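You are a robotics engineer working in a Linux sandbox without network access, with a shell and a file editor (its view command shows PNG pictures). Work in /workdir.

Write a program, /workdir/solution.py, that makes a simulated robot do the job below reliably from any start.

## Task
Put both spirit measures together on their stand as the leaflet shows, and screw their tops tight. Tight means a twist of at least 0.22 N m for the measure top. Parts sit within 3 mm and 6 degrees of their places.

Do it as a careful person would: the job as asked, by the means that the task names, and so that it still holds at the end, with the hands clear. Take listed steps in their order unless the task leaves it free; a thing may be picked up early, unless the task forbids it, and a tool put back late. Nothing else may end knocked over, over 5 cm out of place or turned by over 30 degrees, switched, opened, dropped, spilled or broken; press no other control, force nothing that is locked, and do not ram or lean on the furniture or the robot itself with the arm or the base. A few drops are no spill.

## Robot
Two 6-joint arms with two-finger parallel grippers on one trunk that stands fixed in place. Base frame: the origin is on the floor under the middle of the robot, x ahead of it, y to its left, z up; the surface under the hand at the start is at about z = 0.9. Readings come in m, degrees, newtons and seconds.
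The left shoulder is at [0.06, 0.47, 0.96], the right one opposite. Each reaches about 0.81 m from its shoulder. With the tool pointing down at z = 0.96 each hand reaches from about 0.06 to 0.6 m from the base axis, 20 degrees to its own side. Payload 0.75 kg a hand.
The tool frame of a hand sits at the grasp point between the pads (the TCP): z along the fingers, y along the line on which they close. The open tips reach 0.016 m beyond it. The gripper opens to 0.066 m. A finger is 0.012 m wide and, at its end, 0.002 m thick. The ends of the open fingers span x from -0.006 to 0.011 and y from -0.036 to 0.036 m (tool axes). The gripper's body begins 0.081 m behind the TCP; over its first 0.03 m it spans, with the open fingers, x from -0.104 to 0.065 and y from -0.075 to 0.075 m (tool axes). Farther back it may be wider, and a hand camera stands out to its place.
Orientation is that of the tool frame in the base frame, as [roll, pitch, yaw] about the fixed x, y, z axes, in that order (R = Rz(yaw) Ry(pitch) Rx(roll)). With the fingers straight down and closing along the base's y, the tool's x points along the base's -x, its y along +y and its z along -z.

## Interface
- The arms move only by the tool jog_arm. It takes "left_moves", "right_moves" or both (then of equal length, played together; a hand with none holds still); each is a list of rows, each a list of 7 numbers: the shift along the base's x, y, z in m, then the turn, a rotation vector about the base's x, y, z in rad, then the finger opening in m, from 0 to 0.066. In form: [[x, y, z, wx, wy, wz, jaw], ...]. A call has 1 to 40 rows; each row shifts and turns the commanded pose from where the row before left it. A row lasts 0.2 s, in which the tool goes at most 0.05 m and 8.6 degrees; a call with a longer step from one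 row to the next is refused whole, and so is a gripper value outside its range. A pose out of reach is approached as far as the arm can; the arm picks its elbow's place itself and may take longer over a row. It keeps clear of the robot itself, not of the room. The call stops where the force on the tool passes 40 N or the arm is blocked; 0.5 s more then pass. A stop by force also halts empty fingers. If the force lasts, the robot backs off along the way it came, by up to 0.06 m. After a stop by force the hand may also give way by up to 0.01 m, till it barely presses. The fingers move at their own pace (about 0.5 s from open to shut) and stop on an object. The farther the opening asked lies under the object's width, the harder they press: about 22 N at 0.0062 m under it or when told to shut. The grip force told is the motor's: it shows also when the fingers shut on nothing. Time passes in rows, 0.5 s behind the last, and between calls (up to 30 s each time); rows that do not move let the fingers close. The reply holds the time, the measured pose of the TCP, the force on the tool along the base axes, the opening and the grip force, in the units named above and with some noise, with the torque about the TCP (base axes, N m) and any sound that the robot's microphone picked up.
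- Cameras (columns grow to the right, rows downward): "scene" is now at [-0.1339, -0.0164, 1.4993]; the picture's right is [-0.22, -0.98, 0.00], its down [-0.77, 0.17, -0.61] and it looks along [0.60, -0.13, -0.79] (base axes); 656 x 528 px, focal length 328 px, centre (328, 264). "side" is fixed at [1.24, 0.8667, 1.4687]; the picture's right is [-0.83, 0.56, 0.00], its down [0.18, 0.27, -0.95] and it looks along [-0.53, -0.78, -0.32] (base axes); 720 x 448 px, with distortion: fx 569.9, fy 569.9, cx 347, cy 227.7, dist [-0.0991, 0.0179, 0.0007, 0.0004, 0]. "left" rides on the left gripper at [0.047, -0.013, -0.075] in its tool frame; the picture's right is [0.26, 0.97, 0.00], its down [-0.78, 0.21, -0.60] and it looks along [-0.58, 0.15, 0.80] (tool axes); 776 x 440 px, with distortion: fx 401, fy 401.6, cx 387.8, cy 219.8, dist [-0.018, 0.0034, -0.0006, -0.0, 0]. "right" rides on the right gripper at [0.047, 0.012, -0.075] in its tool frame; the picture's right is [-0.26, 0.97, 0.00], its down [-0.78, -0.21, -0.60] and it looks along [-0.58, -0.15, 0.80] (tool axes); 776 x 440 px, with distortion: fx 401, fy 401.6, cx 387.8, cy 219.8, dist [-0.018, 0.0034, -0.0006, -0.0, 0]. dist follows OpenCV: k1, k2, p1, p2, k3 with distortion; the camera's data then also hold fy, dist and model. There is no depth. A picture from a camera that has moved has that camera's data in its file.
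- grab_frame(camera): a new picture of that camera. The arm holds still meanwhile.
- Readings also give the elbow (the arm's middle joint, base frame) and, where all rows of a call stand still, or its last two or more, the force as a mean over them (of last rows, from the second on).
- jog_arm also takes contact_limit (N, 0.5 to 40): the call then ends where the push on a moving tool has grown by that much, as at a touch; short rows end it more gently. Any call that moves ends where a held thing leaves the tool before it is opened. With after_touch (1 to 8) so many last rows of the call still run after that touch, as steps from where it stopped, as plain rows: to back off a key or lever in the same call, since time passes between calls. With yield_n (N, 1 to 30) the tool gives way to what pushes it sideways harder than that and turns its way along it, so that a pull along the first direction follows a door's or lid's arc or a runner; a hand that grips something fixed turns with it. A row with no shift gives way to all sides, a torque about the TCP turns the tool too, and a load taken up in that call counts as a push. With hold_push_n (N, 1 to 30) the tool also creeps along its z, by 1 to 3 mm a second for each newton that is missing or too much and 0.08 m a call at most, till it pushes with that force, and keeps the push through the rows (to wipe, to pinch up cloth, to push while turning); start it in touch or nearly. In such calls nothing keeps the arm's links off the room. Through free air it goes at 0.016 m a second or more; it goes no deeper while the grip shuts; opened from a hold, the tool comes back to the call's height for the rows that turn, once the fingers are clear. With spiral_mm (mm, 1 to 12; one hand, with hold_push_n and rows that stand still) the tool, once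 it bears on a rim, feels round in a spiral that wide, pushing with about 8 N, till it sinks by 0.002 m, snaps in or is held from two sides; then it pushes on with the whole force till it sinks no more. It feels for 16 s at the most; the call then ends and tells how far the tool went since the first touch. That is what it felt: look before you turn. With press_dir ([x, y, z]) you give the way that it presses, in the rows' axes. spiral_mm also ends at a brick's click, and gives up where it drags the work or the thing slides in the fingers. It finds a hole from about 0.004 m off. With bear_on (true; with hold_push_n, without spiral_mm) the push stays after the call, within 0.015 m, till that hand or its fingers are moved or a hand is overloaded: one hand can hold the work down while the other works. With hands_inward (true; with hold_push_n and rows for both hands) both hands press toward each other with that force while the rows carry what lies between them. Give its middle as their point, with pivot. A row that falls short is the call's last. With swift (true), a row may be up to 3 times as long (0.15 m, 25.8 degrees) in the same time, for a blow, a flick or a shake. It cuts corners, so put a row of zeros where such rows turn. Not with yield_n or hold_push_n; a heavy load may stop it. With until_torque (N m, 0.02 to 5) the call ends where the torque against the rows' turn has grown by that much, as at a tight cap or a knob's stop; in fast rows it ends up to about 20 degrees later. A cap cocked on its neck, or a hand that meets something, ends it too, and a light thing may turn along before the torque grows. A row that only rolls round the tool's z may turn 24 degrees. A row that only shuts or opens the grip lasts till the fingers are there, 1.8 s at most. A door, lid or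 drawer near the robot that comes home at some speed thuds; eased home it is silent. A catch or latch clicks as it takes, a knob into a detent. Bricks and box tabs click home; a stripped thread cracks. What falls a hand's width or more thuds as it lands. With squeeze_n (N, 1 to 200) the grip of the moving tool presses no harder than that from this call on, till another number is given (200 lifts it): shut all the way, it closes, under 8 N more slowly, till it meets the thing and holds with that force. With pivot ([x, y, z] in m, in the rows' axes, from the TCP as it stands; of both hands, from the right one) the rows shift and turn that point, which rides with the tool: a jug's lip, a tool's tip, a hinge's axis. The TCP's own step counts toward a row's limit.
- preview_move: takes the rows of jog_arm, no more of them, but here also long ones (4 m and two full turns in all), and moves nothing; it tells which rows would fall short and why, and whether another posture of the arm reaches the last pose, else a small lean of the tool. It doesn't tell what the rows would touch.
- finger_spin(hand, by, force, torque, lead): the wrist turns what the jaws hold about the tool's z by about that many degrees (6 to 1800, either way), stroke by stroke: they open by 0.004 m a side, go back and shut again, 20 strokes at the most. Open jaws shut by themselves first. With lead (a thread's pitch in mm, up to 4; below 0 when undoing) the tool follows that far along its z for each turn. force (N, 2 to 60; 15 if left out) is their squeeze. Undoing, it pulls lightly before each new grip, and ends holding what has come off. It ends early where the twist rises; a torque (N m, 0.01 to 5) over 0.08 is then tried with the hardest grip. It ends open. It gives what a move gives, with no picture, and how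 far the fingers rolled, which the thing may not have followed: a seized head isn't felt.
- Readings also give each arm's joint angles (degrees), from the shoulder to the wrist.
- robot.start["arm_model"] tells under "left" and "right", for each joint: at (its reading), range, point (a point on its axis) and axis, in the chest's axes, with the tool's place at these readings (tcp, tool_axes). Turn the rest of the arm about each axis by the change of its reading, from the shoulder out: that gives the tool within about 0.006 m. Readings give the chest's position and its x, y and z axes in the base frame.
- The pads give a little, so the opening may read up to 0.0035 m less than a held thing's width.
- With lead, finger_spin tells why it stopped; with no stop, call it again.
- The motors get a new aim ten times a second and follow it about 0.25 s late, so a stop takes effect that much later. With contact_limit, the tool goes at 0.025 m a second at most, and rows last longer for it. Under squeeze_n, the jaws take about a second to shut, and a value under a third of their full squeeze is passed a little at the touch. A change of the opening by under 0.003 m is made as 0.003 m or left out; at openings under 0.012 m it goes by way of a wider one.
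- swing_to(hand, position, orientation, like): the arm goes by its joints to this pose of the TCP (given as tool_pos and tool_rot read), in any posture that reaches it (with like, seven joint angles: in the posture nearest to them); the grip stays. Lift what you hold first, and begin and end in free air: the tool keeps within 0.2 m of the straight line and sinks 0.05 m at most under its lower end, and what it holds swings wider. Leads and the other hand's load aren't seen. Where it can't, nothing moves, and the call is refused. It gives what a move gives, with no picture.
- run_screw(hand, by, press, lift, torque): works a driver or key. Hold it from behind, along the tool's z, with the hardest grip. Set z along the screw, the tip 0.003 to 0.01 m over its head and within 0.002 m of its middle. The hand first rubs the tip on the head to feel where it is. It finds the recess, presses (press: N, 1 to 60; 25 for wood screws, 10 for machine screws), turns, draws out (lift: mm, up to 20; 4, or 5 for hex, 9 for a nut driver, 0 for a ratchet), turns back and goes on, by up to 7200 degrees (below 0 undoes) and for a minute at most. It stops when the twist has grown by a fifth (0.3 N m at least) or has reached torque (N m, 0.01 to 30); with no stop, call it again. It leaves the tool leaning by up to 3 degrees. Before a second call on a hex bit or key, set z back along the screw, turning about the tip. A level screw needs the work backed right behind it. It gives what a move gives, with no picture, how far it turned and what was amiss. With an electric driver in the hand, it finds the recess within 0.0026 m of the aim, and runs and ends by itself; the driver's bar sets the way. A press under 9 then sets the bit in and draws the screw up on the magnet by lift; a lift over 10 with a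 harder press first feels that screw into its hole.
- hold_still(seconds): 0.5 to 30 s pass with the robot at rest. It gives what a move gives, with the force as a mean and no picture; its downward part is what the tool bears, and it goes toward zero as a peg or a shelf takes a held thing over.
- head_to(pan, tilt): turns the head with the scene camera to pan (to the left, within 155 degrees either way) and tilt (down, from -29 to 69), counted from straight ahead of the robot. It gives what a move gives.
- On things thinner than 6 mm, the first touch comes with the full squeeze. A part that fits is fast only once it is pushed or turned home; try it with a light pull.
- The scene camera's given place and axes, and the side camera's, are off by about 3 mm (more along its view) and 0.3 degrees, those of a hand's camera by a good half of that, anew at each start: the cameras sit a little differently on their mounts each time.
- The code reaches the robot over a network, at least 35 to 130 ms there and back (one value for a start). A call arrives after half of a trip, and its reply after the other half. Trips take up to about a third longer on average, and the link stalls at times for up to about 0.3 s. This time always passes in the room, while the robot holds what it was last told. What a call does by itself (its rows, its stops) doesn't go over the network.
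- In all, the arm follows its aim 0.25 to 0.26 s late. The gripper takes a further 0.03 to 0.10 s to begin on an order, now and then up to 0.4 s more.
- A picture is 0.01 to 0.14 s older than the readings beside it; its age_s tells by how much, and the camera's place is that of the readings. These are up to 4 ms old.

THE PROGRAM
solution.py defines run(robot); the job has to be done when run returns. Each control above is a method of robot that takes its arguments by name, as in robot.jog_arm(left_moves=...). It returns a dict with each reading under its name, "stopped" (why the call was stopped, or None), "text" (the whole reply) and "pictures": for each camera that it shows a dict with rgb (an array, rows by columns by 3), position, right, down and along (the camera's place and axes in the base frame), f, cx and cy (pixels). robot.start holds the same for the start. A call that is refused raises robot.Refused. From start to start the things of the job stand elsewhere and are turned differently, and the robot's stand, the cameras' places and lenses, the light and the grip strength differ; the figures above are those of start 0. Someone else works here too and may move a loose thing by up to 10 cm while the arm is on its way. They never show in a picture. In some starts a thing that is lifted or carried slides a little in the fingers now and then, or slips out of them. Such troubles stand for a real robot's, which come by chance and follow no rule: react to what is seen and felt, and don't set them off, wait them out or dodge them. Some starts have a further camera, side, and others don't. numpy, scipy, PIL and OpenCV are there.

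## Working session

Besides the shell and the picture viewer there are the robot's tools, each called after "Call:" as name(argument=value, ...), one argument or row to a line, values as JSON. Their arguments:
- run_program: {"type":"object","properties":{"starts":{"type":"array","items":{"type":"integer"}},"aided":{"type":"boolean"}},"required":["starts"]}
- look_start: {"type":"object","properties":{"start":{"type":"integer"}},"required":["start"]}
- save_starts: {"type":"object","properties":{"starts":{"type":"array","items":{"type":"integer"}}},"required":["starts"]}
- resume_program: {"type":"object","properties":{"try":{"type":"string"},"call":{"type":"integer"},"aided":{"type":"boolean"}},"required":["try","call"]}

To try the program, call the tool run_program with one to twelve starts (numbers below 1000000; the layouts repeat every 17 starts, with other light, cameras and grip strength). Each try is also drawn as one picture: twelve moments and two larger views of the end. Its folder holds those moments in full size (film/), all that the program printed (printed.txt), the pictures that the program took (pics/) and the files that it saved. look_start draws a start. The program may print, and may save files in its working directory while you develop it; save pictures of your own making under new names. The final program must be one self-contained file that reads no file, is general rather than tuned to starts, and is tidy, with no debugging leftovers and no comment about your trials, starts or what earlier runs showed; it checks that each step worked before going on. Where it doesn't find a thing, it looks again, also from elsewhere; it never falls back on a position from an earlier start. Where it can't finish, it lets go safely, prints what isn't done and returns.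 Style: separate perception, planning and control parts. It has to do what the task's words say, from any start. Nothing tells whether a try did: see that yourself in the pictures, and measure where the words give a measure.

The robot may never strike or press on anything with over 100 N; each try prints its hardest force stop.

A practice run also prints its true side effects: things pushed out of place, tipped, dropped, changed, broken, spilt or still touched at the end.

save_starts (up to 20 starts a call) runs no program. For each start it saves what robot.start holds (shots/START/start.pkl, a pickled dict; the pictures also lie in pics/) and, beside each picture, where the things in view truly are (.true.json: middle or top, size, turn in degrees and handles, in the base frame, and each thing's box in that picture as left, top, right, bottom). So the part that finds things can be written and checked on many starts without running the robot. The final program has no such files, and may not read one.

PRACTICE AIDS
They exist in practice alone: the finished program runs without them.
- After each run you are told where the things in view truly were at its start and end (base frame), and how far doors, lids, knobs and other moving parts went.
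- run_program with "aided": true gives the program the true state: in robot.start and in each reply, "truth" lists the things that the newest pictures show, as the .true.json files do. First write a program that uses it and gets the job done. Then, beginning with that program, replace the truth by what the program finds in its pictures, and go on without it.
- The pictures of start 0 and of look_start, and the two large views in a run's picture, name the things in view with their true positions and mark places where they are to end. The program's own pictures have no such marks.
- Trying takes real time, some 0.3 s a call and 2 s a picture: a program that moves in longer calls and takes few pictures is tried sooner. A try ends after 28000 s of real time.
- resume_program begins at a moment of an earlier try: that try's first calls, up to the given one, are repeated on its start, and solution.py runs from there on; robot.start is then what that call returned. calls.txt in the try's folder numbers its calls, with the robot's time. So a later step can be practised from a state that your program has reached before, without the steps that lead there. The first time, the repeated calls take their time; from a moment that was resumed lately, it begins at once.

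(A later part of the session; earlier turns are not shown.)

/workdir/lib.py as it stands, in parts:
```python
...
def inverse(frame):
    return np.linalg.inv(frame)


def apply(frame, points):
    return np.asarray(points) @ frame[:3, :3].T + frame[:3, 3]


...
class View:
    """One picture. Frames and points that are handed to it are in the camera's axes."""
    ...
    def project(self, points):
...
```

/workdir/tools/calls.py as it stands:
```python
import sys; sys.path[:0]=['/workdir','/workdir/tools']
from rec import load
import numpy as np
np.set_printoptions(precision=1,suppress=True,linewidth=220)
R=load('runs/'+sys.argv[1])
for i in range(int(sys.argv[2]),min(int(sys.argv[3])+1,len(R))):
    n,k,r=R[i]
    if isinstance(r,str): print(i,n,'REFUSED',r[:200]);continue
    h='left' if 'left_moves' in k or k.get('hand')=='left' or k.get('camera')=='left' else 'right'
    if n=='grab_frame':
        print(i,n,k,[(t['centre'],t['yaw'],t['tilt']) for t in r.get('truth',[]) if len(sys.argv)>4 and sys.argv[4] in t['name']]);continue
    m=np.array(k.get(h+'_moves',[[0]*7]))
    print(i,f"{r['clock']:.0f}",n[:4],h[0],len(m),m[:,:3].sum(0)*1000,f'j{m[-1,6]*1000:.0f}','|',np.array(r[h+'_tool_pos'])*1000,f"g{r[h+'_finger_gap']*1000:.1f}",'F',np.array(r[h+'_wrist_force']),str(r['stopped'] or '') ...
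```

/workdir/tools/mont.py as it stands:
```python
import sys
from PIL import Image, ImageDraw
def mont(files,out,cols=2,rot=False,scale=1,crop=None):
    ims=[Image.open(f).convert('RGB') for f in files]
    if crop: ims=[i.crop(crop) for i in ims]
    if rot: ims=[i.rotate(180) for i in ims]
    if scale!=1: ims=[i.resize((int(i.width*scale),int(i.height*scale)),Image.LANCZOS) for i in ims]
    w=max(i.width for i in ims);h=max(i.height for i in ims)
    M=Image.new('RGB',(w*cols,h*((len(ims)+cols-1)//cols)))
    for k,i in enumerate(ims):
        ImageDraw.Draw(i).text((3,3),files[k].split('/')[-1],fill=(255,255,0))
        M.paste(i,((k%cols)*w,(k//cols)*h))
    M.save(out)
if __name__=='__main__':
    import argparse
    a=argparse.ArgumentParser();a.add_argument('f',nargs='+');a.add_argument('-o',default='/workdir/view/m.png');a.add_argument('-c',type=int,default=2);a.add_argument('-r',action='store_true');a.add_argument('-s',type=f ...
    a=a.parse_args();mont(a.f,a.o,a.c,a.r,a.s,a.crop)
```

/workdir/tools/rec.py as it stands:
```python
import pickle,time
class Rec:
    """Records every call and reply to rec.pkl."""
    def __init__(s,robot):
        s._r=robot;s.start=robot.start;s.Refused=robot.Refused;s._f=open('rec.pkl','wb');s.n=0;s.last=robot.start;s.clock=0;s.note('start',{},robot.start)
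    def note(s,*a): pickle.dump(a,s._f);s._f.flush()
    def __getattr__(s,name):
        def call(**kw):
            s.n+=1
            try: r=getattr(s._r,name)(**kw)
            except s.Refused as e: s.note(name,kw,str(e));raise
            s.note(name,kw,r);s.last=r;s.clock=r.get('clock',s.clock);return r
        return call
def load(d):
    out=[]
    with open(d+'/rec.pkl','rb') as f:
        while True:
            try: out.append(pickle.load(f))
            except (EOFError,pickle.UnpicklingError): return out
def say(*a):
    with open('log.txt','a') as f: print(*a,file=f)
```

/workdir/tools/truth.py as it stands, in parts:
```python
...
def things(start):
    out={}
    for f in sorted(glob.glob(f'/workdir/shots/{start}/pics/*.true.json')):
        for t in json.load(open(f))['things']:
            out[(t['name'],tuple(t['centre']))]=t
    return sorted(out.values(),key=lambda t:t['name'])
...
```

```bash
cd /workdir; cat > /tmp/el.py <<'E'
import sys,glob; sys.path[:0]=['/workdir','/workdir/tools']
from rec import load
from lib import *
np.set_printoptions(precision=0,suppress=True,linewidth=220)
for d,a,b in (('103',216,221),('108',226,231),('107',66,73)):
    R=load('runs/028_start'+d)
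    for i in range(a,b+1):
        n,k,r=R[i]
        if n=='jog_arm': print(d,i,len(k.get('right_moves',[])),np.array(r['right_tool_pos'])*1000,np.array(r['right_tool_rot']),np.array(r['right_joint angles']),np.array(r['right_elbow'])*1000,np.array(r['right_wrist_force']),bool(r['stopped']))
print(R[0][2]['arm_model']['right'])
E
python3 /tmp/el.py; ls runs/028_start103 runs/028_start103/film | head -40 | tr '\n' ' '
```

```text
103 216 4 [301.  33. 947.] [-178.   28. -131.] [ 68.  25.   0.  80. -14.  49.  26.] [ 128. -301. 1205.] [-1. -1. -4.] False
103 218 23 [ 226. -291. 1072.] [-179.   26. -132.] [ 48. -39.   0. 125.  -2.  68.   1.] [ -35. -577. 1231.] [ 2.  4. -2.] True
103 219 2 [ 228. -290. 1073.] [-179.   26. -132.] [ 48. -39.   0. 125.  -2.  68.   1.] [ -35. -576. 1231.] [ 0. -0. -1.] False
103 220 2 [ 228. -289. 1083.] [-178.   26. -132.] [ 49. -38.   0. 122.  -2.  70.   2.] [ -31. -575. 1232.] [-2. -3. -4.] False
103 221 5 [ 221. -295. 1060.] [-179.   24. -133.] [ 49. -39.   0. 127.  -2.  68.   2.] [ -34. -577. 1231.] [3. 1. 2.] True
108 226 4 [251. -97. 955.] [ 179.   30. -119.] [ 63.  -2.   0. 118.  -0.  34.   2.] [  83. -425. 1262.] [-1.  0. -4.] False
108 228 15 [ 221. -276. 1051.] [-180.   29. -131.] [ 51. -40.   0. 130.  -1.  60.   2.] [ -31. -583. 1229.] [3. 2. 1.] True
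108 229 2 [ 222. -276. 1050.] [-180.   29. -131.] [ 51. -40.   0. 130.  -1.  60.   2.] [ -31. -583. 1229.] [ 2. -0. -1.] False
108 230 5 [ 221. -276. 1086.] [ 180.   28. -131.] [ 51. -39.   0. 123.  -1.  68.   2.] [ -29. -579. 1231.] [-3. -1. -4.] False
108 231 5 [ 218. -287. 1070.] [-180.   27. -131.] [ 50. -40.   0. 126.  -1.  67.   1.] [ -36. -583. 1228.] [3. 4. 1.] True
107 67 0 [ 266. -468. 1153.] [-180.    2.  179.] [  1. -27.   0.  98.  -0. 108.   2.] [ -22. -471. 1255.] [-3.  0. -2.] False
107 69 0 [ 266. -468. 1153.] [-180.    2.  179.] [  1. -27.   0.  98.  -0. 108.   2.] [ -22. -471. 1255.] [-2.  0. -3.] False
107 70 13 [  99. -405. 1117.] [ 178.   23. -126.] [ 55. -67.   0. 123.   1. 100.   1.] [ -84. -677. 1133.] [-0.  2.  4.] False
107 72 22 [  18. -395. 1122.] [ 157.    7. -132.] [ 70. -65.   0. 122.  20. 106.  29.] [ -23. -702. 1141.] [ 1. -0.  3.] True
107 73 24 [  39. -383. 1123.] [ 158.   12. -138.] [ 68. -65.   0. 122.  16. 102.  29.] [ -33. -698. 1141.] [-0. -0. -3.] False
{'at': [50.2, 9.09, 0.0, 66.9, -0.01, 104.69, 50.11], 'range': [[-175.0, 175.0], [-104.0, 70.0], [0.0, 0.0], [2.0, 178.0], [-175.0, 175.0], [-105.0, 126.0], [-175.0, 175.0]], 'point': [[0.06, -0.47, -0.0481], [0.06, -0.47, 0.0], [0.06, -0.47, 0.0], [0.128, -0.3884, 0.2868], [0.2522, -0.2393, 0.3352], [0.3143, -0.1648, 0.3594], [0.3136, -0.1657, 0.2547]], 'axis': [[0.0, 0.0, 1.0], [-0.7682, 0.6402, 0.0], [0.0, 0.0, 0.0], [-0.7682, 0.6402, 0.0], [0.6211, 0.7454, 0.242], [-0.7682, 0.6402, -0.0001], [-0.0075, -0.0092, -0.9999]], 'slides': [False, False, False, False, False, False, False], 'tcp': [0.3129, -0.1666, 0.1597], 'tool_axes': [[-1.0, -0.0006, 0.0067], [-0.0007, 1.0, -0.0092], [-0.0067, -0.0092, -0.9999]]}
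runs/028_start103: c0029.ck c0056.ck c0142.ck c0168.ck c0193.ck calls.txt film film.png log.txt o0032_see.jpg o0038_held.jpg o0040_held.jpg o0040_stand.jpg o0056_seat.jpg o0056_stand.jpg o0059_see.jpg o0065_held.jpg o0067_held.jpg o0073_see.jpg o0079_held.jpg o0081_held.jpg o0087_see.jpg o0093_held.jpg o0095_held.jpg o0102_stand.jpg o0110_stand.jpg o0112_stand.jpg o0120_stand.jpg o0123_stand.jpg o0131_stand.jpg o0134_stand.jpg o0142_stand.jpg o0145_stand.jpg o0147_see.jpg o0153_held.jpg o0155_held.jpg o0155_stand.jpg o0168_seat.jpg o0168_stand.jpg 
```

```bash
cd /workdir; ls runs/028_start103/film runs/028_start107/film | tr '\n' ' '; python3 tools/mont.py $(ls runs/028_start103/film/* | tail -1) $(ls runs/028_start107/film/* | tail -1) -c 2 -s 0.8
```

```text
runs/028_start103/film: 00_0s.png 01_29s.png 02_54s.png 03_102s.png 04_123s.png 05_160s.png 06_193s.png 07_244s.png 08_290s.png 09_349s.png 10_438s.png 11_506s.png  runs/028_start107/film: 00_0s.png 01_11s.png 02_31s.png 03_44s.png 04_60s.png 05_105s.png 06_113s.png 07_131s.png 08_146s.png 09_164s.png 10_184s.png 11_199s.png 
```

View /workdir/view/m.png

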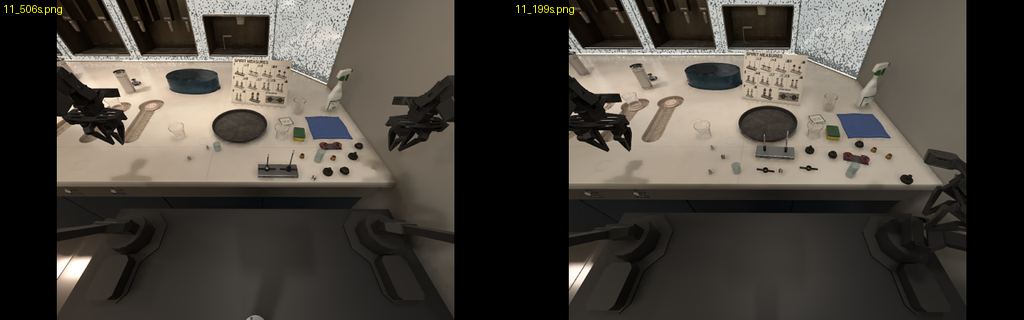

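```bash
cd /workdir; cat tools/truth.py; ls shots | tr '\n' ' '; cat > /tmp/wall.py <<'E'
import sys,glob,pickle; sys.path[:0]=['/workdir','/workdir/tools']
from lib import *
from truth import things
fs=[]
for s in range(17):
    st=pickle.load(open(f'shots/{s}/start.pkl','rb'));v=View(st['pictures']['scene']);im=np.ascontiguousarray(v.picture.rgb[...,::-1]);im=cv2.resize(im,None,fx=2,fy=2,interpolation=cv2.INTER_CUBIC);into=inverse(v.told)
    for y,c in ((-.55,(0,255,0)),(-.65,(0,255,255)),(-.75,(0,0,255))):
        for x in np.arange(.2,.81,.05): cv2.circle(im,tuple(int(u) for u in v.project(apply(into,(x,y,.9)))*2),3 if abs(x-.2)<.01 or abs(x-.5)<.01 else 2,c,-1)
    u=(v.project(apply(into,(.45,-.6,.9)))*2).astype(int);im=cv2.copyMakeBorder(im,300,300,300,300,0)[u[1]+300-130:u[1]+300+130,u[0]+300-170:u[0]+300+150];cv2.imwrite(f'/tmp/w{s}.png',im)
    T=[t for t in things(s)];print(s,min(t['centre'][1] for t in T),min(t['centre'][0] for t in T),max(t['centre'][0] for t in T),end=' | ')
E
python3 /tmp/wall.py; python3 tools/mont.py $(for i in $(seq 0 16); do echo /tmp/w$i.png; done) -c 5
```

```text
import json,glob,sys
def things(start):
    out={}
    for f in sorted(glob.glob(f'/workdir/shots/{start}/pics/*.true.json')):
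        for t in json.load(open(f))['things']:
            out[(t['name'],tuple(t['centre']))]=t
    return sorted(out.values(),key=lambda t:t['name'])
if __name__=='__main__':
    for s in range(17):
        T=things(s)
        print(s,len(T),' | '.join(f"{t['name'].split()[-1][:4]} {t['centre'][0]:.2f},{t['centre'][1]:.2f}"+(f" yaw{t['yaw']:.0f} z{t['foot_top_z'][0]}" if 'stand' in t['name'] else '')+(f" T{t['tilt']}" if t['tilt'] else '') for t in T))
0 1 10 11 12 13 14 15 16 2 3 4 5 6 7 8 9 0 -0.537 0.273 0.458 | 1 -0.578 0.311 0.519 | 2 -0.493 0.272 0.476 | 3 -0.474 0.424 0.636 | 4 -0.572 0.251 0.499 | 5 -0.595 0.33 0.519 | 6 -0.526 0.269 0.455 | 7 -0.556 0.277 0.482 | 8 -0.609 0.282 0.471 | 9 -0.604 0.282 0.458 | 10 -0.506 0.264 0.482 | 11 -0.595 0.304 0.55 | 12 -0.481 0.265 0.523 | 13 -0.563 0.267 0.506 | 14 -0.623 0.267 0.437 | 15 -0.443 0.308 0.529 | 16 -0.571 0.283 0.468 | 
```

View /workdir/view/m.png

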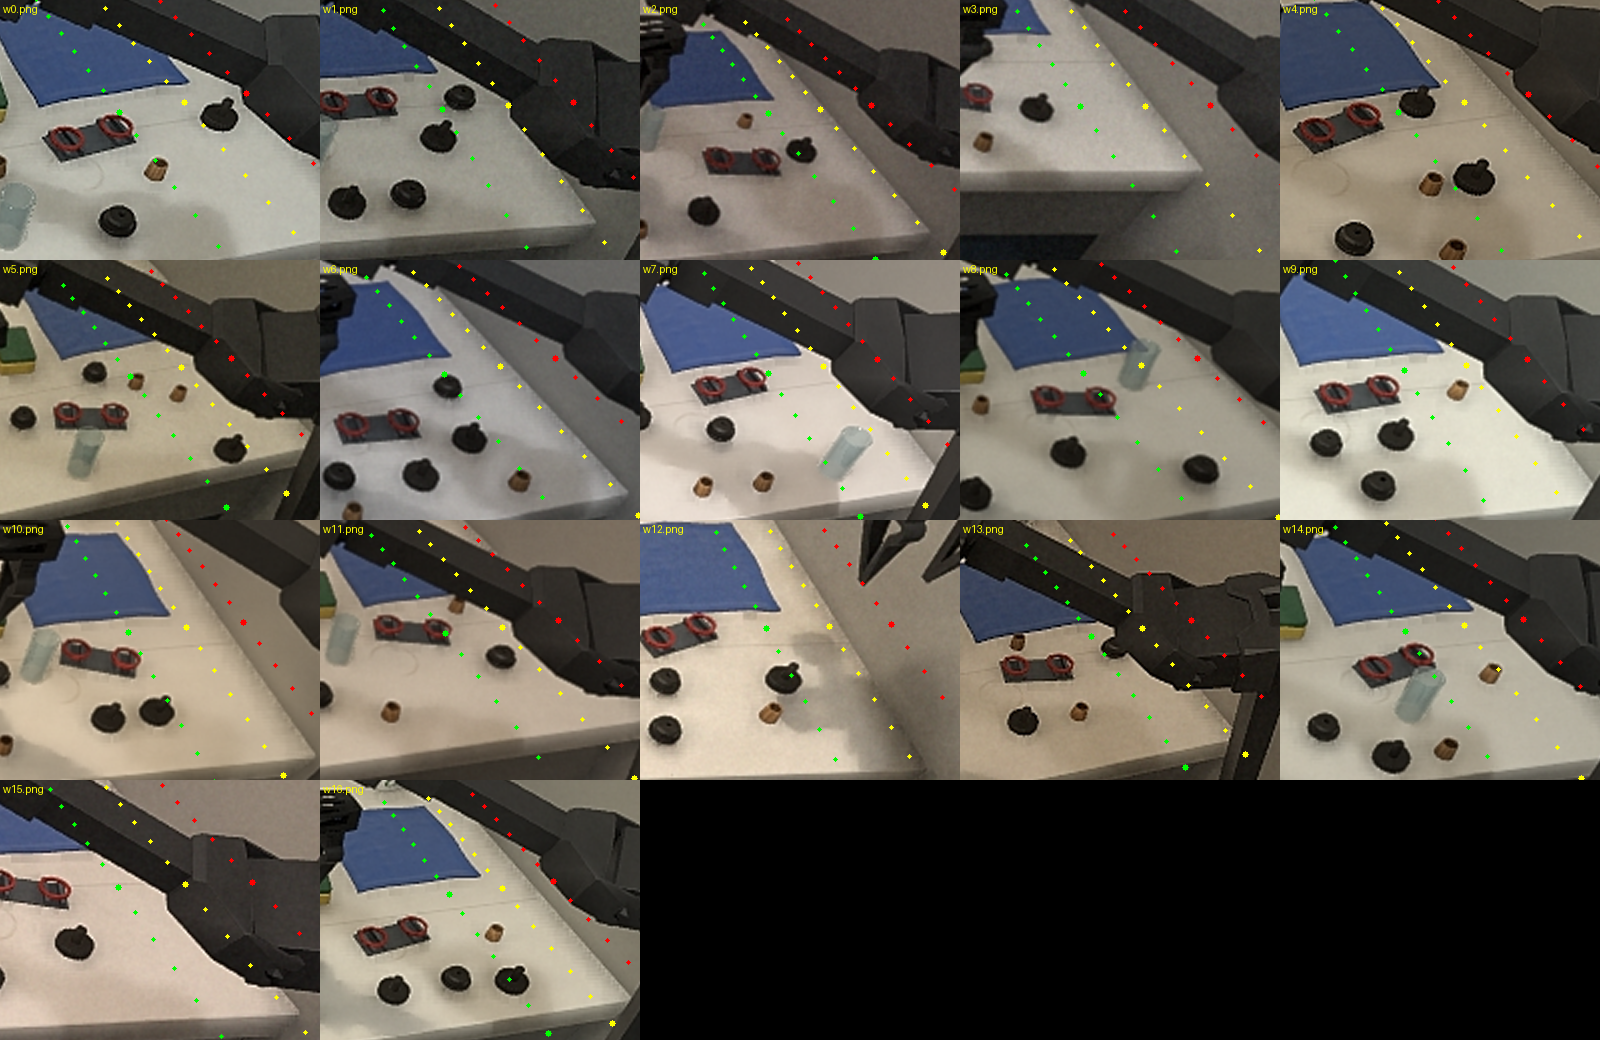

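```bash
cd /workdir; for s in 102 103 104 105 106 108 109 110 111 112 113; do awk -v s=$s '/ pick /{p=$0} / see /{ if ($4<0.8) print s, substr(p,1,75), "|", $1, substr($0,12,90)}' runs/028_start$s/log.txt | tr -s ' ' | head -7; done
```

```text
102 71 171 pick measure top right [ 324.1 -195.8] [ 0. 10.] | 73 see 0.78 [-0.8 -0.7 0.9] 
102 85 192 pick measure top right [ 323.6 -197. ] [ 0. 10.] | 87 see 0.76 [-0.1 -0.3 0.5] 
102 354 655 pick plunger right [ 350.1 -270.1] [14.9 10. ] | 356 see 0.00 [ 0.4 -0.4 -0.2] [([0.348, -0.271, 0.91], -40.0, 0)]
102 362 666 pick plunger right [ 350.3 -270.5] [14.9 10. ] | 364 see 0.00 [ 0. -0.1 -0.3] [([0.348, -0.271, 0.91], -40.0, 0)]
102 370 678 pick plunger right [ 350.1 -270.6] [14.9 10. ] | 372 see 0.00 [ 0.1 0.4 -0.1] [([0.348, -0.271, 0.91], -40.0, 0)]
102 378 689 pick plunger right [ 350.4 -270.5] [14.9 10. ] | 380 see 0.00 [ 0. -0. -0.2] [([0.348, -0.271, 0.91], -40.0, 0)]
102 386 701 pick plunger right [ 350.5 -270.7] [14.9 10. ] | 388 see 0.00 [-0.2 0.3 -0.2] [([0.348, -0.271, 0.91], -40.0, 0)]
103 145 332 pick push bar right [ 340.5 -268.1] [-16.8 30. ] | 147 see 0.77 [-1.1 -0.3 0.4] 
109 54 147 pick measure top right [ 305.1 -170.5] [ 0. 10.] | 57 see 0.79 [-0.4 0.3 0.6] 
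109 340 692 pick plunger left [385.8 241.1] [ 0. 35.] | 343 see 0.19 [ 1. -0.7 0.4] [([0.279, 0.325, 0.91], 152.0, 0), ([0.386, 0.238, 0.91], -18.
109 347 706 pick plunger left [278.7 327. ] [ 0. 35.] | 349 see 0.47 [ 0.7 -0.6 0. ] [([0.279, 0.325, 0.91], 152.0, 0), ([0.386, 0.238, 0.91], -18.
109 353 717 pick plunger left [386.8 241. ] [ 0. 35.] | 355 see 0.38 [ 0.2 -0.7 0.1] [([0.279, 0.325, 0.91], 152.0, 0), ([0.386, 0.238, 0.91], -18.
109 359 729 pick plunger left [280.1 328.2] [ 0. 35.] | 361 see 0.36 [-0.5 -1.8 0.1] [([0.279, 0.325, 0.91], 152.0, 0), ([0.386, 0.238, 0.91], -18.
109 365 741 pick plunger left [387.3 240.7] [ 0. 35.] | 367 see 0.59 [-0. -0.7 0.1] [([0.279, 0.325, 0.91], 152.0, 0), ([0.386, 0.238, 0.91], -18.
109 371 753 pick plunger left [279.9 328.1] [ 0. 35.] | 373 see 0.29 [-0.4 -1.4 -0.1] [([0.279, 0.325, 0.91], 152.0, 0), ([0.386, 0.238, 0.91], -18.
110 29 70 pick push bar left [304.2 154.1] [ 2.5 30. ] | 32 see 0.77 [ 1.9 0.1 -0.8] 
111 29 70 pick push bar left [292.3 22.8] [12.8 20. ] | 32 see 0.74 [-0.3 -0.2 -0.3] 
111 163 342 pick push bar right [ 460.6 -199.9] [-107.8 30. ] | 165 see 0.16 [-0.6 -1.9 -0.2] [([0.451, -0.203, 0.906], 69.0, 0)]
111 171 353 pick push bar right [ 458.6 -202.3] [-108.2 30. ] | 173 see 0.17 [ 0.7 -0.1 0.3] [([0.451, -0.203, 0.906], 69.0, 0)]
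111 179 367 pick push bar right [ 459. -202.5] [-107.9 30. ] | 181 see 0.09 [ 1.2 1. -0.4] [([0.451, -0.203, 0.906], 69.0, 0)]
111 187 380 pick push bar right [ 458.8 -202.5] [-108.5 30. ] | 189 see 0.09 [ 1. 0.9 -0.2] [([0.451, -0.203, 0.906], 69.0, 0)]
111 195 394 pick push bar right [ 458.9 -202.2] [-108.4 30. ] | 197 see 0.10 [ 1.5 0.7 -0.4] [([0.451, -0.203, 0.906], 69.0, 0)]
111 203 409 pick push bar right [ 459.1 -202.1] [-108.2 30. ] | 205 see 0.09 [ 0.7 -0. -0.3] [([0.451, -0.203, 0.906], 69.0, 0)]
112 71 170 pick plunger right [276.2 2.3] [ 0. 10.] | 73 see 0.69 [ 0.1 0. -0.3] 
113 34 115 pick push bar left [302.3 -59.2] [-25.1 30. ] | 36 see 0.75 [-0.4 -0.4 -1. ] 
113 77 194 pick measure top right [ 465.6 -198.4] [ 0. 10.] | 79 see 0.72 [-0.1 0.1 0.6] 
113 216 451 pick spring right [269.9 -97.8] [ 0. 30.] | 219 see 0.02 [13. -1.3 3. ] [([0.398, -0.151, 0.009], 76.0, 90), ([0.352, -0.071, 0.943], 
113 223 470 pick spring right [524.4 -98.6] [30.1 30. ] | 225 see 0.05 [6.4 0.6 1.7] [([0.398, -0.151, 0.009], 76.0, 90)]
113 233 489 pick spring right [ 652.8 -153.1] [ 0. 35.] | 235 see 0.00 [-0.5 -2.5 -1.1] []
```

```bash
cd /workdir; python3 tools/mont.py runs/028_start102/o0356_see.jpg runs/028_start109/o0343_see.jpg runs/028_start109/o0349_see.jpg runs/028_start111/o0165_see.jpg -c 2
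```

```text
(no output)
```

View /workdir/view/m.png

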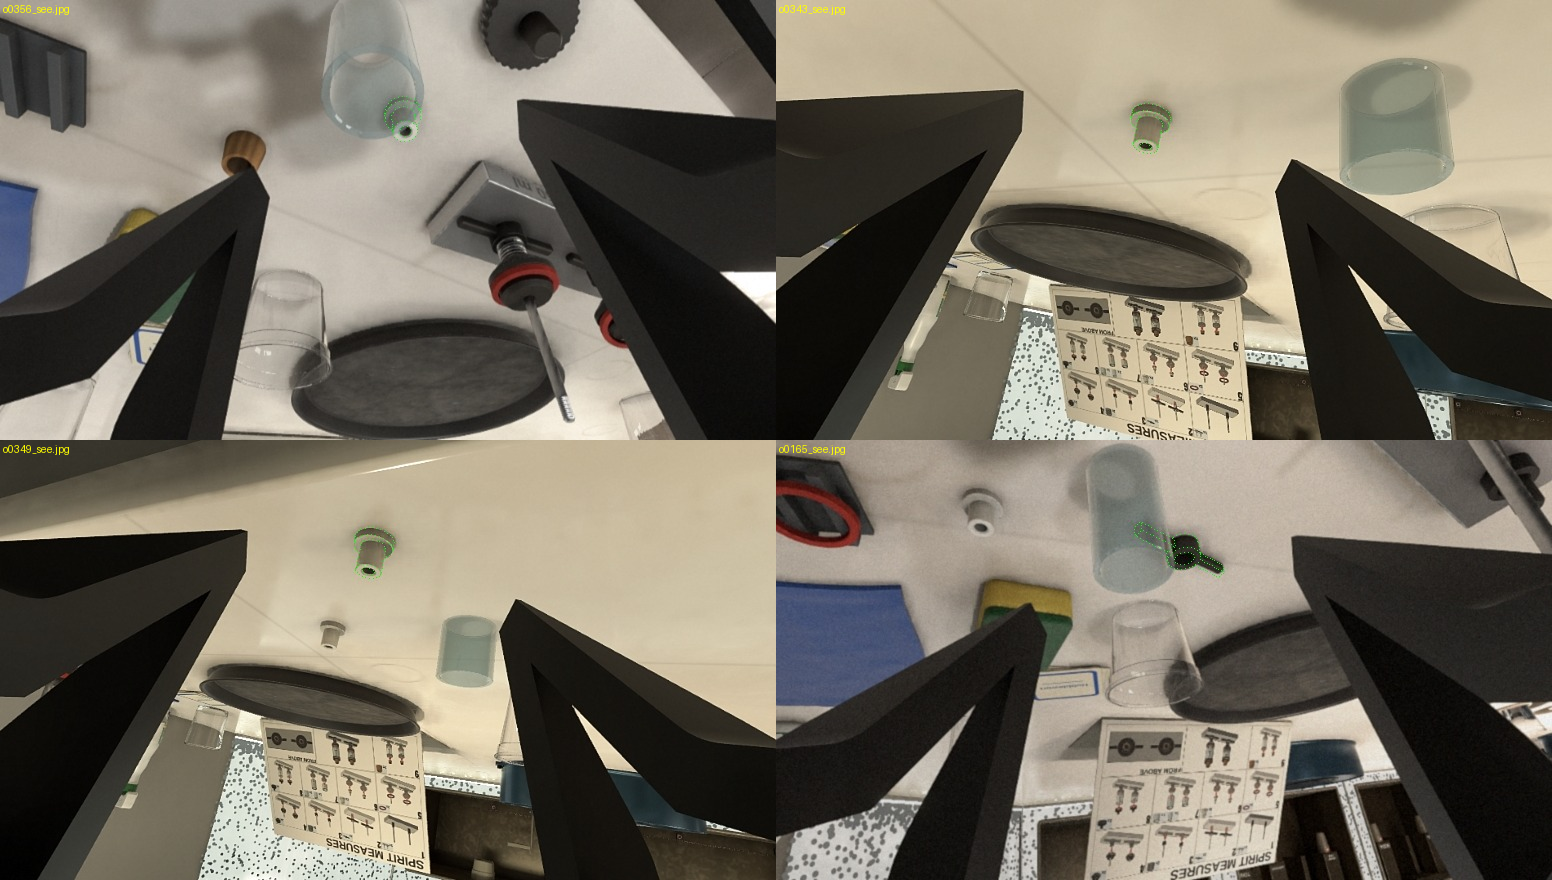

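```bash
cd /workdir; cat > tools/moves.py <<'E'
"""Lists when things truly moved (from the truth in the replies)."""
import sys; sys.path[:0]=['/workdir','/workdir/tools']
from rec import load
import numpy as np
R=load('runs/'+sys.argv[1]);known={}
for i,(n,k,r) in enumerate(R):
    if isinstance(r,str) or (n!='grab_frame' and i): continue
    for t in r.get('truth',[]):
        if sys.argv[2] in t['name']:
            c=np.array(t['centre']);L=known.setdefault(t['name'],[])
            if not any(np.linalg.norm(c-o)<.004 for o in L): L.append(c);print(i,t['name'],t['centre'],t['yaw'],t['tilt'],end=' | ')
print()
E
python3 tools/moves.py 028_start113 spring;python3 tools/moves.py 028_start113 stand; grep -v '  stand 2mm\|held\|let go\| see ' runs/028_start113/log.txt | cut -c1-120 | sed -n 1,32p; echo; grep -A12 'seal ring 50' runs/028_start102/log.txt | cut -c1-160;  grep -A9 ' 71 .*pick' runs/028_start102/log.txt | cut -c1-160
```

```text
0 spring [0.362, 0.177, 0.909] -21.0 0 | 0 spring [0.368, -0.114, 0.909] 135.0 0 | 71 spring [0.37, -0.113, 0.941] 131.0 3 | 73 spring [0.304, -0.303, 0.947] 116.0 0 | 79 spring [0.299, -0.305, 0.909] 110.0 0 | 181 spring [0.3, -0.306, 0.943] 105.0 0 | 183 spring [0.319, -0.11, 1.041] 125.0 6 | 199 spring [0.352, -0.071, 0.943] 125.0 0 | 210 spring [0.362, 0.176, 0.945] -21.0 1 | 212 spring [0.268, -0.098, 0.934] -30.0 2 | 219 spring [0.398, -0.151, 0.009] 76.0 90 | 
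0 measure stand [0.458, -0.013, 0.976] -90.0 0 | 116 measure stand [0.415, -0.072, 0.976] -74.0 0 | 142 measure stand [0.383, -0.114, 0.976] -54.0 0 | 
  29    68 ?? search push bar
  31   103    found after 1 [(array([ 310.7, -200.5,  108.2]), [1.0, 0.0]), (array([302.3, -59.2,  53.6]), [1.0, 0.0])]
  31   103 ?? search plunger
  34   115    found after 1 [(array([400.9, 286.3,  -0. ]), [1.0, 0.0]), (array([317.4,  27.5,  -0. ]), [1.0, 0.0])]
  34   115 survey 16 [455.1 -10.2 269.9] cpu 120
  34   115 == push bar 25 ml
  34   115 pick push bar left [302.3 -59.2] [-25.1  30. ]
  49   140   rim 126 [0.3 0.4 1.2] -> [  0.5   1.1 -11.5]
  53   147   rim 52 [-0.1 -0.3  5.5] -> [ 2.2  1.5 -3.3]
  59   158   seat 1.13 [-0.7  0.8 -1.5  0.3  1.2  2.3] [([0.458, 0.039, 0.928], -89.0, 0)]
  59   158 == bring
  59   158 pick spring right [ 366.1 -111.6] [ 0. 10.]
  77   194   down [ 299.7 -301.5]
  77   194 pick measure top right [ 465.6 -198.4] [ 0. 10.]
  91   216   down [ 471.7 -271.8]
  91   216 pick measure top right [ 387.7 -192.2] [ 0. 10.]
 105   241   down [ 419.8 -428.8]
 105   241 drag to [ 360.  -130.   293.9]
 116   266 pick push bar right [ 310.6 -200.2] [24.9 10. ]
 131   297   down [ 339.7 -329.8]
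 131   297 drag to [ 360.  -130.   293.9]
 142   323   stand 10mm sup 0.76 share 0.83 off 11.5 yaw 5.5
 142   323 == push bar 50 ml
 145   334 pick push bar right [ 339.7 -329.8] [-42.  30.]
 161   361   rim 152 [-0.2  0.9  5. ] -> [ 0.   1.4 -9.5]
 166   370   rim 52 [ 0.7 -0.6  7.2] -> [-1.1 -0.2 -6.4]
 171   379   seat 1.15 [ 0.3  0.  -2.  -0.7 -0.1  1.5] [([0.414, -0.156, 0.928], -52.0, 0)]
 171   379 == spring 25 ml
 171   379 pick spring right [ 299.7 -301.5] [ 0. 10.]
 189   404   rim 126 [ 0.1 -2.1 -0.5] -> [ -0.6   0.1 -10. ]
 193   410   rim 52 [-0.3  0.4  4.6] -> [-0.7  0.4 -7.1]
 199   419   seat 0.90 [-0.9  0.1  1.1  0.5  1.4  0. ] [([0.352, -0.071, 0.943], 125.0, 0)]

 327   612 == seal ring 50 ml
 327   612 pick seal ring right [ 448.5 -445.9] [-86.9  10. ]
 329   618   see 1.01 [-10.5  -0.6   1.4] 
 336   628   held 0.66 0.68 [ 0.7 -0.4  0.3  0.1 -2.4  0.5] gap 19.2
 338   633   held 0.71 0.74 [ 0.3  0.1 -0.5 -0.  -0.2  0.4] gap 19.2
 338   633   stand 2mm sup 0.65 share 0.36 off 0.2 yaw 0.1
 343   641   ring at [ 0.3 -0.7 17.4]
 350   650   tamped [ 0.4  0.6 10.3]
 350   650   let go [-0.6  0.4 77.3] gap 36.3
 354   655   stand 2mm sup 0.71 share 0.96 off 0.2 yaw -0.0
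 354   655   seat 1.03 [-0.3 -0.3  0.6 -0.8 -0.6  0. ] [([0.375, -0.158, 0.969], 43.0, 0)]
 354   655 == plunger 25 ml
 354   655 pick plunger right [ 350.1 -270.1] [14.9 10. ]
  71   171 pick measure top right [ 324.1 -195.8] [ 0. 10.]
  73   174   see 0.78 [-0.8 -0.7  0.9] 
  81   186 !! Setback pick_up stopped in row 4 (right hand): the held thing left the tool; the commanded pose is now the measured one
  81   186   draw back
  83   190 ?? search measure top
  85   192    found after 1 [(array([ 451.2, -675.9,    0. ]), [1.0, 0.0]), (array([ 323.6, -197. ,    0. ]), [1.0, 0.0])]
  85   192 pick measure top right [ 323.6 -197. ] [ 0. 10.]
  87   198   see 0.76 [-0.1 -0.3  0.5] 
  93   206   held 0.49 0.50 [ 0.9  0.   0.6 -0.1 -0.2 -0. ] gap 42.2
  95   209   held 0.49 0.56 [-0.9 -0.1 -1.1 -0.1  3.3  0. ] gap 42.2
```

```bash
cd /workdir; grep -A12 ' 199 .*== spring 50' runs/028_start113/log.txt | cut -c1-160; python3 tools/calls.py 028_start113 211 219 spring | cut -c1-200; python3 tools/calls.py 028_start102 74 81 | cut -c1-160; grep -A14 'seal ring 25' runs/028_start102/log.txt | cut -c1-160 | tail -8; python3 tools/mont.py runs/028_start113/o0212_held.jpg runs/028_start113/o0219_see.jpg -c 2 -s 0.8
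```

```text
 199   419 == spring 50 ml
 199   419 pick spring left [356.7 179.5] [ 0. 35.]
 202   429   see 0.95 [1.4 0.7 0. ] 
 210   440   held 0.50 0.59 [ 2.9 -0.1  0.3 -0.4 -3.4  0.1] gap 18.2
 212   446   held 0.56 0.56 [ 0.1 -0.  -0.1 -0.1  0.3 -0. ] gap 18.2
 214   449   let go z 0.5 gap 18.2
 216   451   down [269.9 -97.8]
 216   451 pick spring right [269.9 -97.8] [ 0. 30.]
 219   464   see 0.02 [13.  -1.3  3. ] [([0.398, -0.151, 0.009], 76.0, 90), ([0.352, -0.071, 0.943], 125.0, 0)]
 219   464 !! Setback pick_up the part is not where it was
 219   464   draw back
 221   468 ?? search spring
 223   470    found after 1 [(array([524.4, -98.6,   0. ]), [1.0, 0.0])]
211 446 jog_ l 25 [ -97.8 -274.    -9.8] j0 | [ 259.  -104.5  946. ] g18.2 F [ 0.6 -5.9  1.2] 
212 grab_frame {'camera': 'left'} [([0.268, -0.098, 0.934], -30.0, 2), ([0.352, -0.071, 0.943], 125.0, 0)]
213 448 jog_ l 5 [  3.6  -2.8 -38.6] j0 | [ 262.5 -105.   921.4] g18.2 F [-2.3  6.1  3.2] 
214 449 jog_ l 3 [ 0.7  0.2 -0.7] j0 | [ 262.7 -105.2  921.5] g18.2 F [-3.   6.3  2.5] 
215 450 jog_ l 2 [0. 0. 0.] j30 | [ 262.5 -106.5  921.5] g30.4 F [-2.7  7.3  3.6] 
216 451 jog_ l 3 [-1.2 -0.2 52.7] j30 | [ 261.4 -104.   944.8] g30.4 F [ 0.  -0.4 -3.5] 
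217 460 jog_ l 37 [ -5.3 573.9 209. ] j30 | [ 262.5  464.8 1183.1] g30.4 F [ 1.6 -1.3 -2.7] 
218 464 jog_ r 22 [ -28.8  306.  -160.2] j66 | [ 225.8 -171.4  997.6] g65.8 F [ 1.2 -0.2  3.4] 
219 grab_frame {'camera': 'right'} [([0.398, -0.151, 0.009], 76.0, 90), ([0.352, -0.071, 0.943], 125.0, 0)]
74 176 jog_ r 4 [ 19.1  22.7 -31.7] j66 | [ 319.7 -196.6  964.7] g66.0 F [-4.7 -4.7 -0.8] 
75 178 jog_ r 7 [ -0.9  -3.8 -45. ] j66 | [ 323.9 -196.9  925.6] g66.0 F [1.1 1.4 3.6] 
76 179 jog_ r 5 [-4.5  1.4 -8. ] j66 | [ 320.  -196.2  916.9] g65.7 F [ 0.5 -0.7  5.1] 
77 180 jog_ r 2 [ 1.1 -0.6  0.1] j66 | [ 320.1 -196.3  916.9] g66.0 F [0.  0.  8.9] 
78 181 jog_ r 2 [ 1.  -0.5  0.1] j66 | [ 320.  -196.3  917. ] g66.0 F [-2.3 -1.7  7.6] 
79 182 jog_ r 2 [ 1.1 -0.5  0.1] j66 | [ 320.1 -196.1  917.1] g66.0 F [-1.7 -1.5 13. ] 
80 184 jog_ r 2 [0. 0. 0.] j0 | [ 319.3 -195.   917.2] g42.8 F [-3.3  2.2  6. ] 
81 186 jog_ r 4 [ 1.9  1.9 49.8] j0 | [ 320.9 -197.4  952.3] g6.2 F [-2.4 -1.7  4.3] stopped in row 4 (right hand): the held thing left the tool; the commanded 
 307   579   held 0.72 0.74 [ 0.4 -0.4  0.1 -0.  -2.   0.7] gap 19.2
 309   587   held 0.72 0.78 [ 0.4  0.  -0.3  0.1 -0.5  0.5] gap 19.2
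 309   587   stand 2mm sup 0.64 share 0.50 off 0.4 yaw -0.1
 314   595   ring at [-0.6 -1.5 13. ]
 321   603   tamped [ 1.2  3.2 19. ]
 321   603   let go [-3.3  1.9 86. ] gap 36.9
 325   609   stand 2mm sup 0.71 share 0.95 off 0.1 yaw -0.0
 325   609   seat 0.72 [ 0.6  0.6  3.2 -1.8  0.1  0. ] [([0.361, -0.059, 0.976], 70.0, 21)]
```

View /workdir/view/m.png

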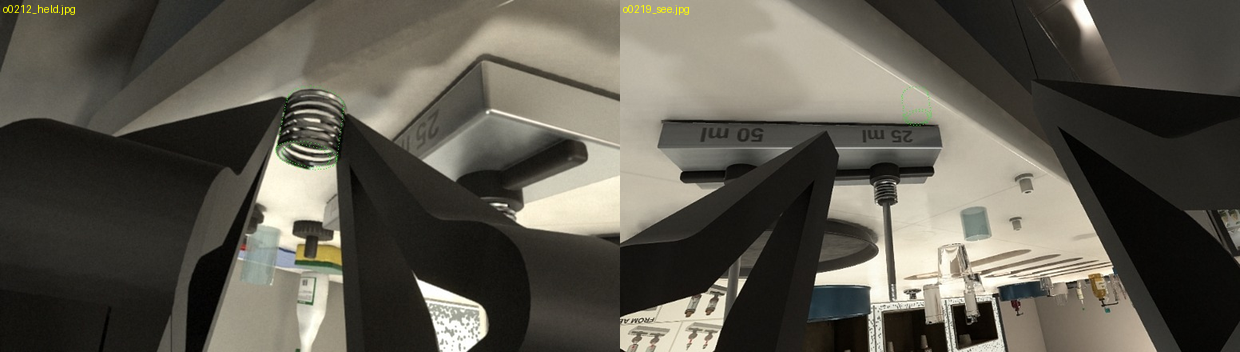

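```bash
cd /workdir; cat > /tmp/rg.py <<'E'
import sys,glob; sys.path[:0]=['/workdir','/workdir/tools']
from rec import load
import numpy as np
np.set_printoptions(precision=1,suppress=True,linewidth=220)
for d,a,b in (('102',311,321),('102',341,350)):
    R=load('runs/028_start'+d)
    for i in range(a,b+1):
        n,k,r=R[i];T=r.get('truth',[]);p=np.array(r['right_tool_pos'])
        print(d,i,p*1000,f"g{r['right_finger_gap']*1000:.0f}",r['right_wrist_force'][2],[(t['name'][:4],t['centre'],t['tilt']) for t in T if t['name'] in('seal ring','valve body') and np.hypot(*(p[:2]-t['centre'][:2]))<.03])
print([t for t in R[325][2]['truth'] if 'ring' in t['name'] and 'seal' in t['name']][0])
E
python3 /tmp/rg.py; grep -h 'ring at\|tamped' runs/028_start109/log.txt; python3 tools/mont.py runs/028_start102/o0309_held.jpg runs/028_start102/o0325_seat.jpg runs/028_start102/o0354_seat.jpg -c 3 --crop 250 20 550 300 -s 1.6
```

```text
102 311 [361.7 -53.2 993.8] g41 2.7 [('valv', [0.363, -0.056, 0.966], 0), ('seal', [0.362, -0.055, 0.987], 2)]
102 312 [361.8 -58.  991.6] g41 1.1 [('valv', [0.363, -0.056, 0.966], 0), ('seal', [0.362, -0.06, 0.984], 4)]
102 313 [362.4 -55.1 991.8] g41 2.2 [('valv', [0.363, -0.056, 0.966], 0), ('seal', [0.362, -0.057, 0.984], 3)]
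102 314 [361.5 -57.9 990.7] g41 -0.4 [('valv', [0.363, -0.056, 0.966], 0), ('seal', [0.361, -0.06, 0.983], 4)]
102 315 [361.6 -58.1 990.5] g50 0.6 [('valv', [0.363, -0.056, 0.966], 0), ('seal', [0.361, -0.06, 0.976], 22)]
102 316 [ 364.   -55.8 1000. ] g50 -3.6 [('valv', [0.363, -0.056, 0.966], 0), ('seal', [0.361, -0.06, 0.976], 22)]
102 317 [ 364.4  -55.8 1001. ] g37 -4.5 [('valv', [0.363, -0.056, 0.966], 0), ('seal', [0.361, -0.06, 0.976], 22)]
102 318 [361.3 -54.7 998.7] g37 1.4 [('valv', [0.363, -0.056, 0.966], 0), ('seal', [0.361, -0.06, 0.976], 22)]
102 319 [360.7 -58.5 998. ] g37 -1.7 [('valv', [0.363, -0.056, 0.966], 0), ('seal', [0.361, -0.06, 0.976], 22)]
102 320 [361.8 -56.8 998.6] g37 -2.0 [('valv', [0.363, -0.056, 0.966], 0), ('seal', [0.361, -0.06, 0.976], 22)]
102 321 [363.1 -53.1 996.6] g37 14.6 [('valv', [0.363, -0.056, 0.966], 1), ('seal', [0.361, -0.059, 0.976], 21)]
102 341 [ 377.  -159.4  996. ] g41 1.1 [('seal', [0.375, -0.161, 0.988], 2), ('valv', [0.375, -0.159, 0.966], 0)]
102 342 [ 375.5 -157.3  995.8] g41 2.2 [('seal', [0.374, -0.159, 0.988], 3), ('valv', [0.375, -0.159, 0.966], 0)]
102 343 [ 376.9 -158.9  995.6] g41 1.2 [('seal', [0.375, -0.161, 0.987], 2), ('valv', [0.375, -0.159, 0.966], 0)]
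102 344 [ 377.9 -159.7  995.3] g50 1.8 [('seal', [0.375, -0.16, 0.975], 16), ('valv', [0.375, -0.159, 0.966], 0)]
102 345 [ 375.  -158.8 1002.3] g50 -4.7 [('seal', [0.375, -0.16, 0.975], 16), ('valv', [0.375, -0.159, 0.966], 0)]
102 346 [ 374.7 -158.2 1003.1] g36 -2.6 [('seal', [0.375, -0.16, 0.975], 16), ('valv', [0.375, -0.159, 0.966], 0)]
102 347 [ 377.9 -157.  1000.9] g36 3.1 [('seal', [0.375, -0.16, 0.975], 16), ('valv', [0.375, -0.159, 0.966], 0)]
102 348 [ 376.8 -159.1 1000.3] g36 1.8 [('seal', [0.375, -0.16, 0.975], 16), ('valv', [0.375, -0.159, 0.966], 0)]
102 349 [ 376.5 -158.5  998.6] g36 1.1 [('seal', [0.375, -0.16, 0.975], 16), ('valv', [0.375, -0.159, 0.966], 0)]
102 350 [ 376.9 -157.6  988.5] g36 10.5 [('seal', [0.376, -0.159, 0.969], 0), ('valv', [0.376, -0.159, 0.966], 0)]
{'name': 'seal ring', 'centre': [0.436, -0.447, 0.915], 'size': [0.043, 0.042, 0.005], 'yaw': -84.0, 'tilt': 0, 'foot_top_z': [0.913, 0.918]}
 303   632   ring at [-1.3 -0.5 16.1]
 309   640   tamped [ 0.4  0.9 10.6]
 330   678   ring at [-0.6  0.4 17.9]
 336   686   tamped [-1.1  0.3  8.6]
```

View /workdir/view/m.png

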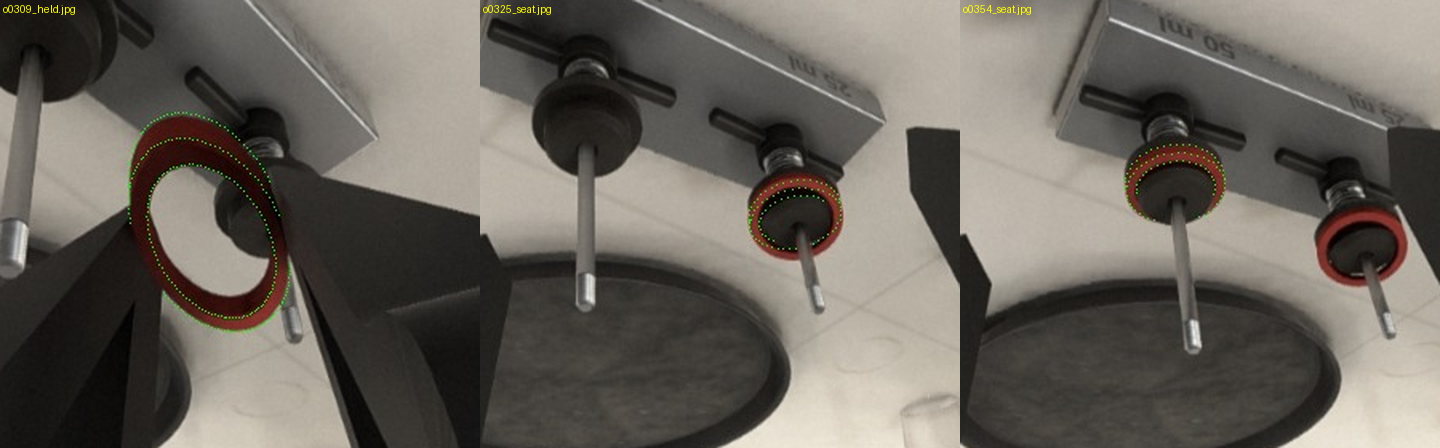

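```bash
cd /workdir; python3 tools/calls.py 028_start102 303 315 | cut -c1-130;  python3 tools/calls.py 028_start109 298 304 | cut -c1-130
```

```text
303 574 jog_ r 5 [-0.2  1.8 -6.3] j64 | [ 458.3 -518.6  926.9] g64.2 F [2.2 0.5 3.2] 
304 576 jog_ r 2 [0. 0. 0.] j0 | [ 458.4 -518.5  926. ] g19.5 F [-2.1 -0.8  4. ] 
305 578 jog_ r 5 [0. 0. 0.] j0 | [ 458.4 -518.6  926. ] g19.2 F [-0.5 -0.1  3.5] 
306 579 jog_ r 4 [ 1.2  0.4 50.1] j0 | [ 456.9 -518.3  959.1] g19.2 F [-0.8 -0.6 -5.4] 
307 grab_frame {'camera': 'right'} []
308 587 jog_ r 36 [-137.3  354.8  117.5] j0 | [ 325.8 -160.4 1081.4] g19.2 F [4.9 5.5 3.2] 
309 grab_frame {'camera': 'right'} []
310 590 jog_ r 7 [ 39.1 105.3 -38. ] j0 | [ 362.   -60.4 1049.4] g19.2 F [-4.6 -6.7 -4.3] 
311 592 jog_ r 9 [ -0.1   5.5 -60.7] j0 | [361.7 -53.2 993.8] g40.9 F [ 0.5 -0.6  2.7] 
312 593 jog_ r 2 [-0.  -5.1 -1.3] j0 | [361.8 -58.  991.6] g41.2 F [-0.8 -1.1  1.1] 
313 594 jog_ r 2 [0.7 3.8 1.1] j0 | [362.4 -55.1 991.8] g41.2 F [ 0.4 -0.3  2.2] 
314 595 jog_ r 2 [-0.7 -3.2 -0.9] j0 | [361.5 -57.9 990.7] g41.2 F [-2.2 -2.9 -0.4] 
315 596 jog_ r 2 [0. 0. 0.] j50 | [361.6 -58.1 990.5] g50.2 F [-1.  -2.3  0.6] 
298 grab_frame {'camera': 'right'} []
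299 626 jog_ r 5 [41.  49.1 -9.2] j0 | [ 347.1  -64.3 1052.2] g19.3 F [-6.4 -7.7 -4.2] 
300 629 jog_ r 9 [  0.7   4.  -56.3] j0 | [348.2 -57.7 998.8] g41.2 F [1.3 2.2 2.5] 
301 630 jog_ r 2 [-2.3 -4.9 -0.8] j0 | [345.4 -62.7 997.9] g41.3 F [-4.2 -4.5 -1.3] 
302 631 jog_ r 2 [2.9 3.3 0.6] j0 | [348.5 -60.2 997.8] g41.3 F [ 1.2 -0.3  1.7] 
303 632 jog_ r 2 [-3.3 -1.8 -0.4] j0 | [345.8 -61.7 997.6] g41.3 F [-2.  -3.4  0.1] 
304 633 jog_ r 2 [0. 0. 0.] j50 | [345.7 -61.7 997.5] g50.3 F [-1.  -3.  -0.9] 
```

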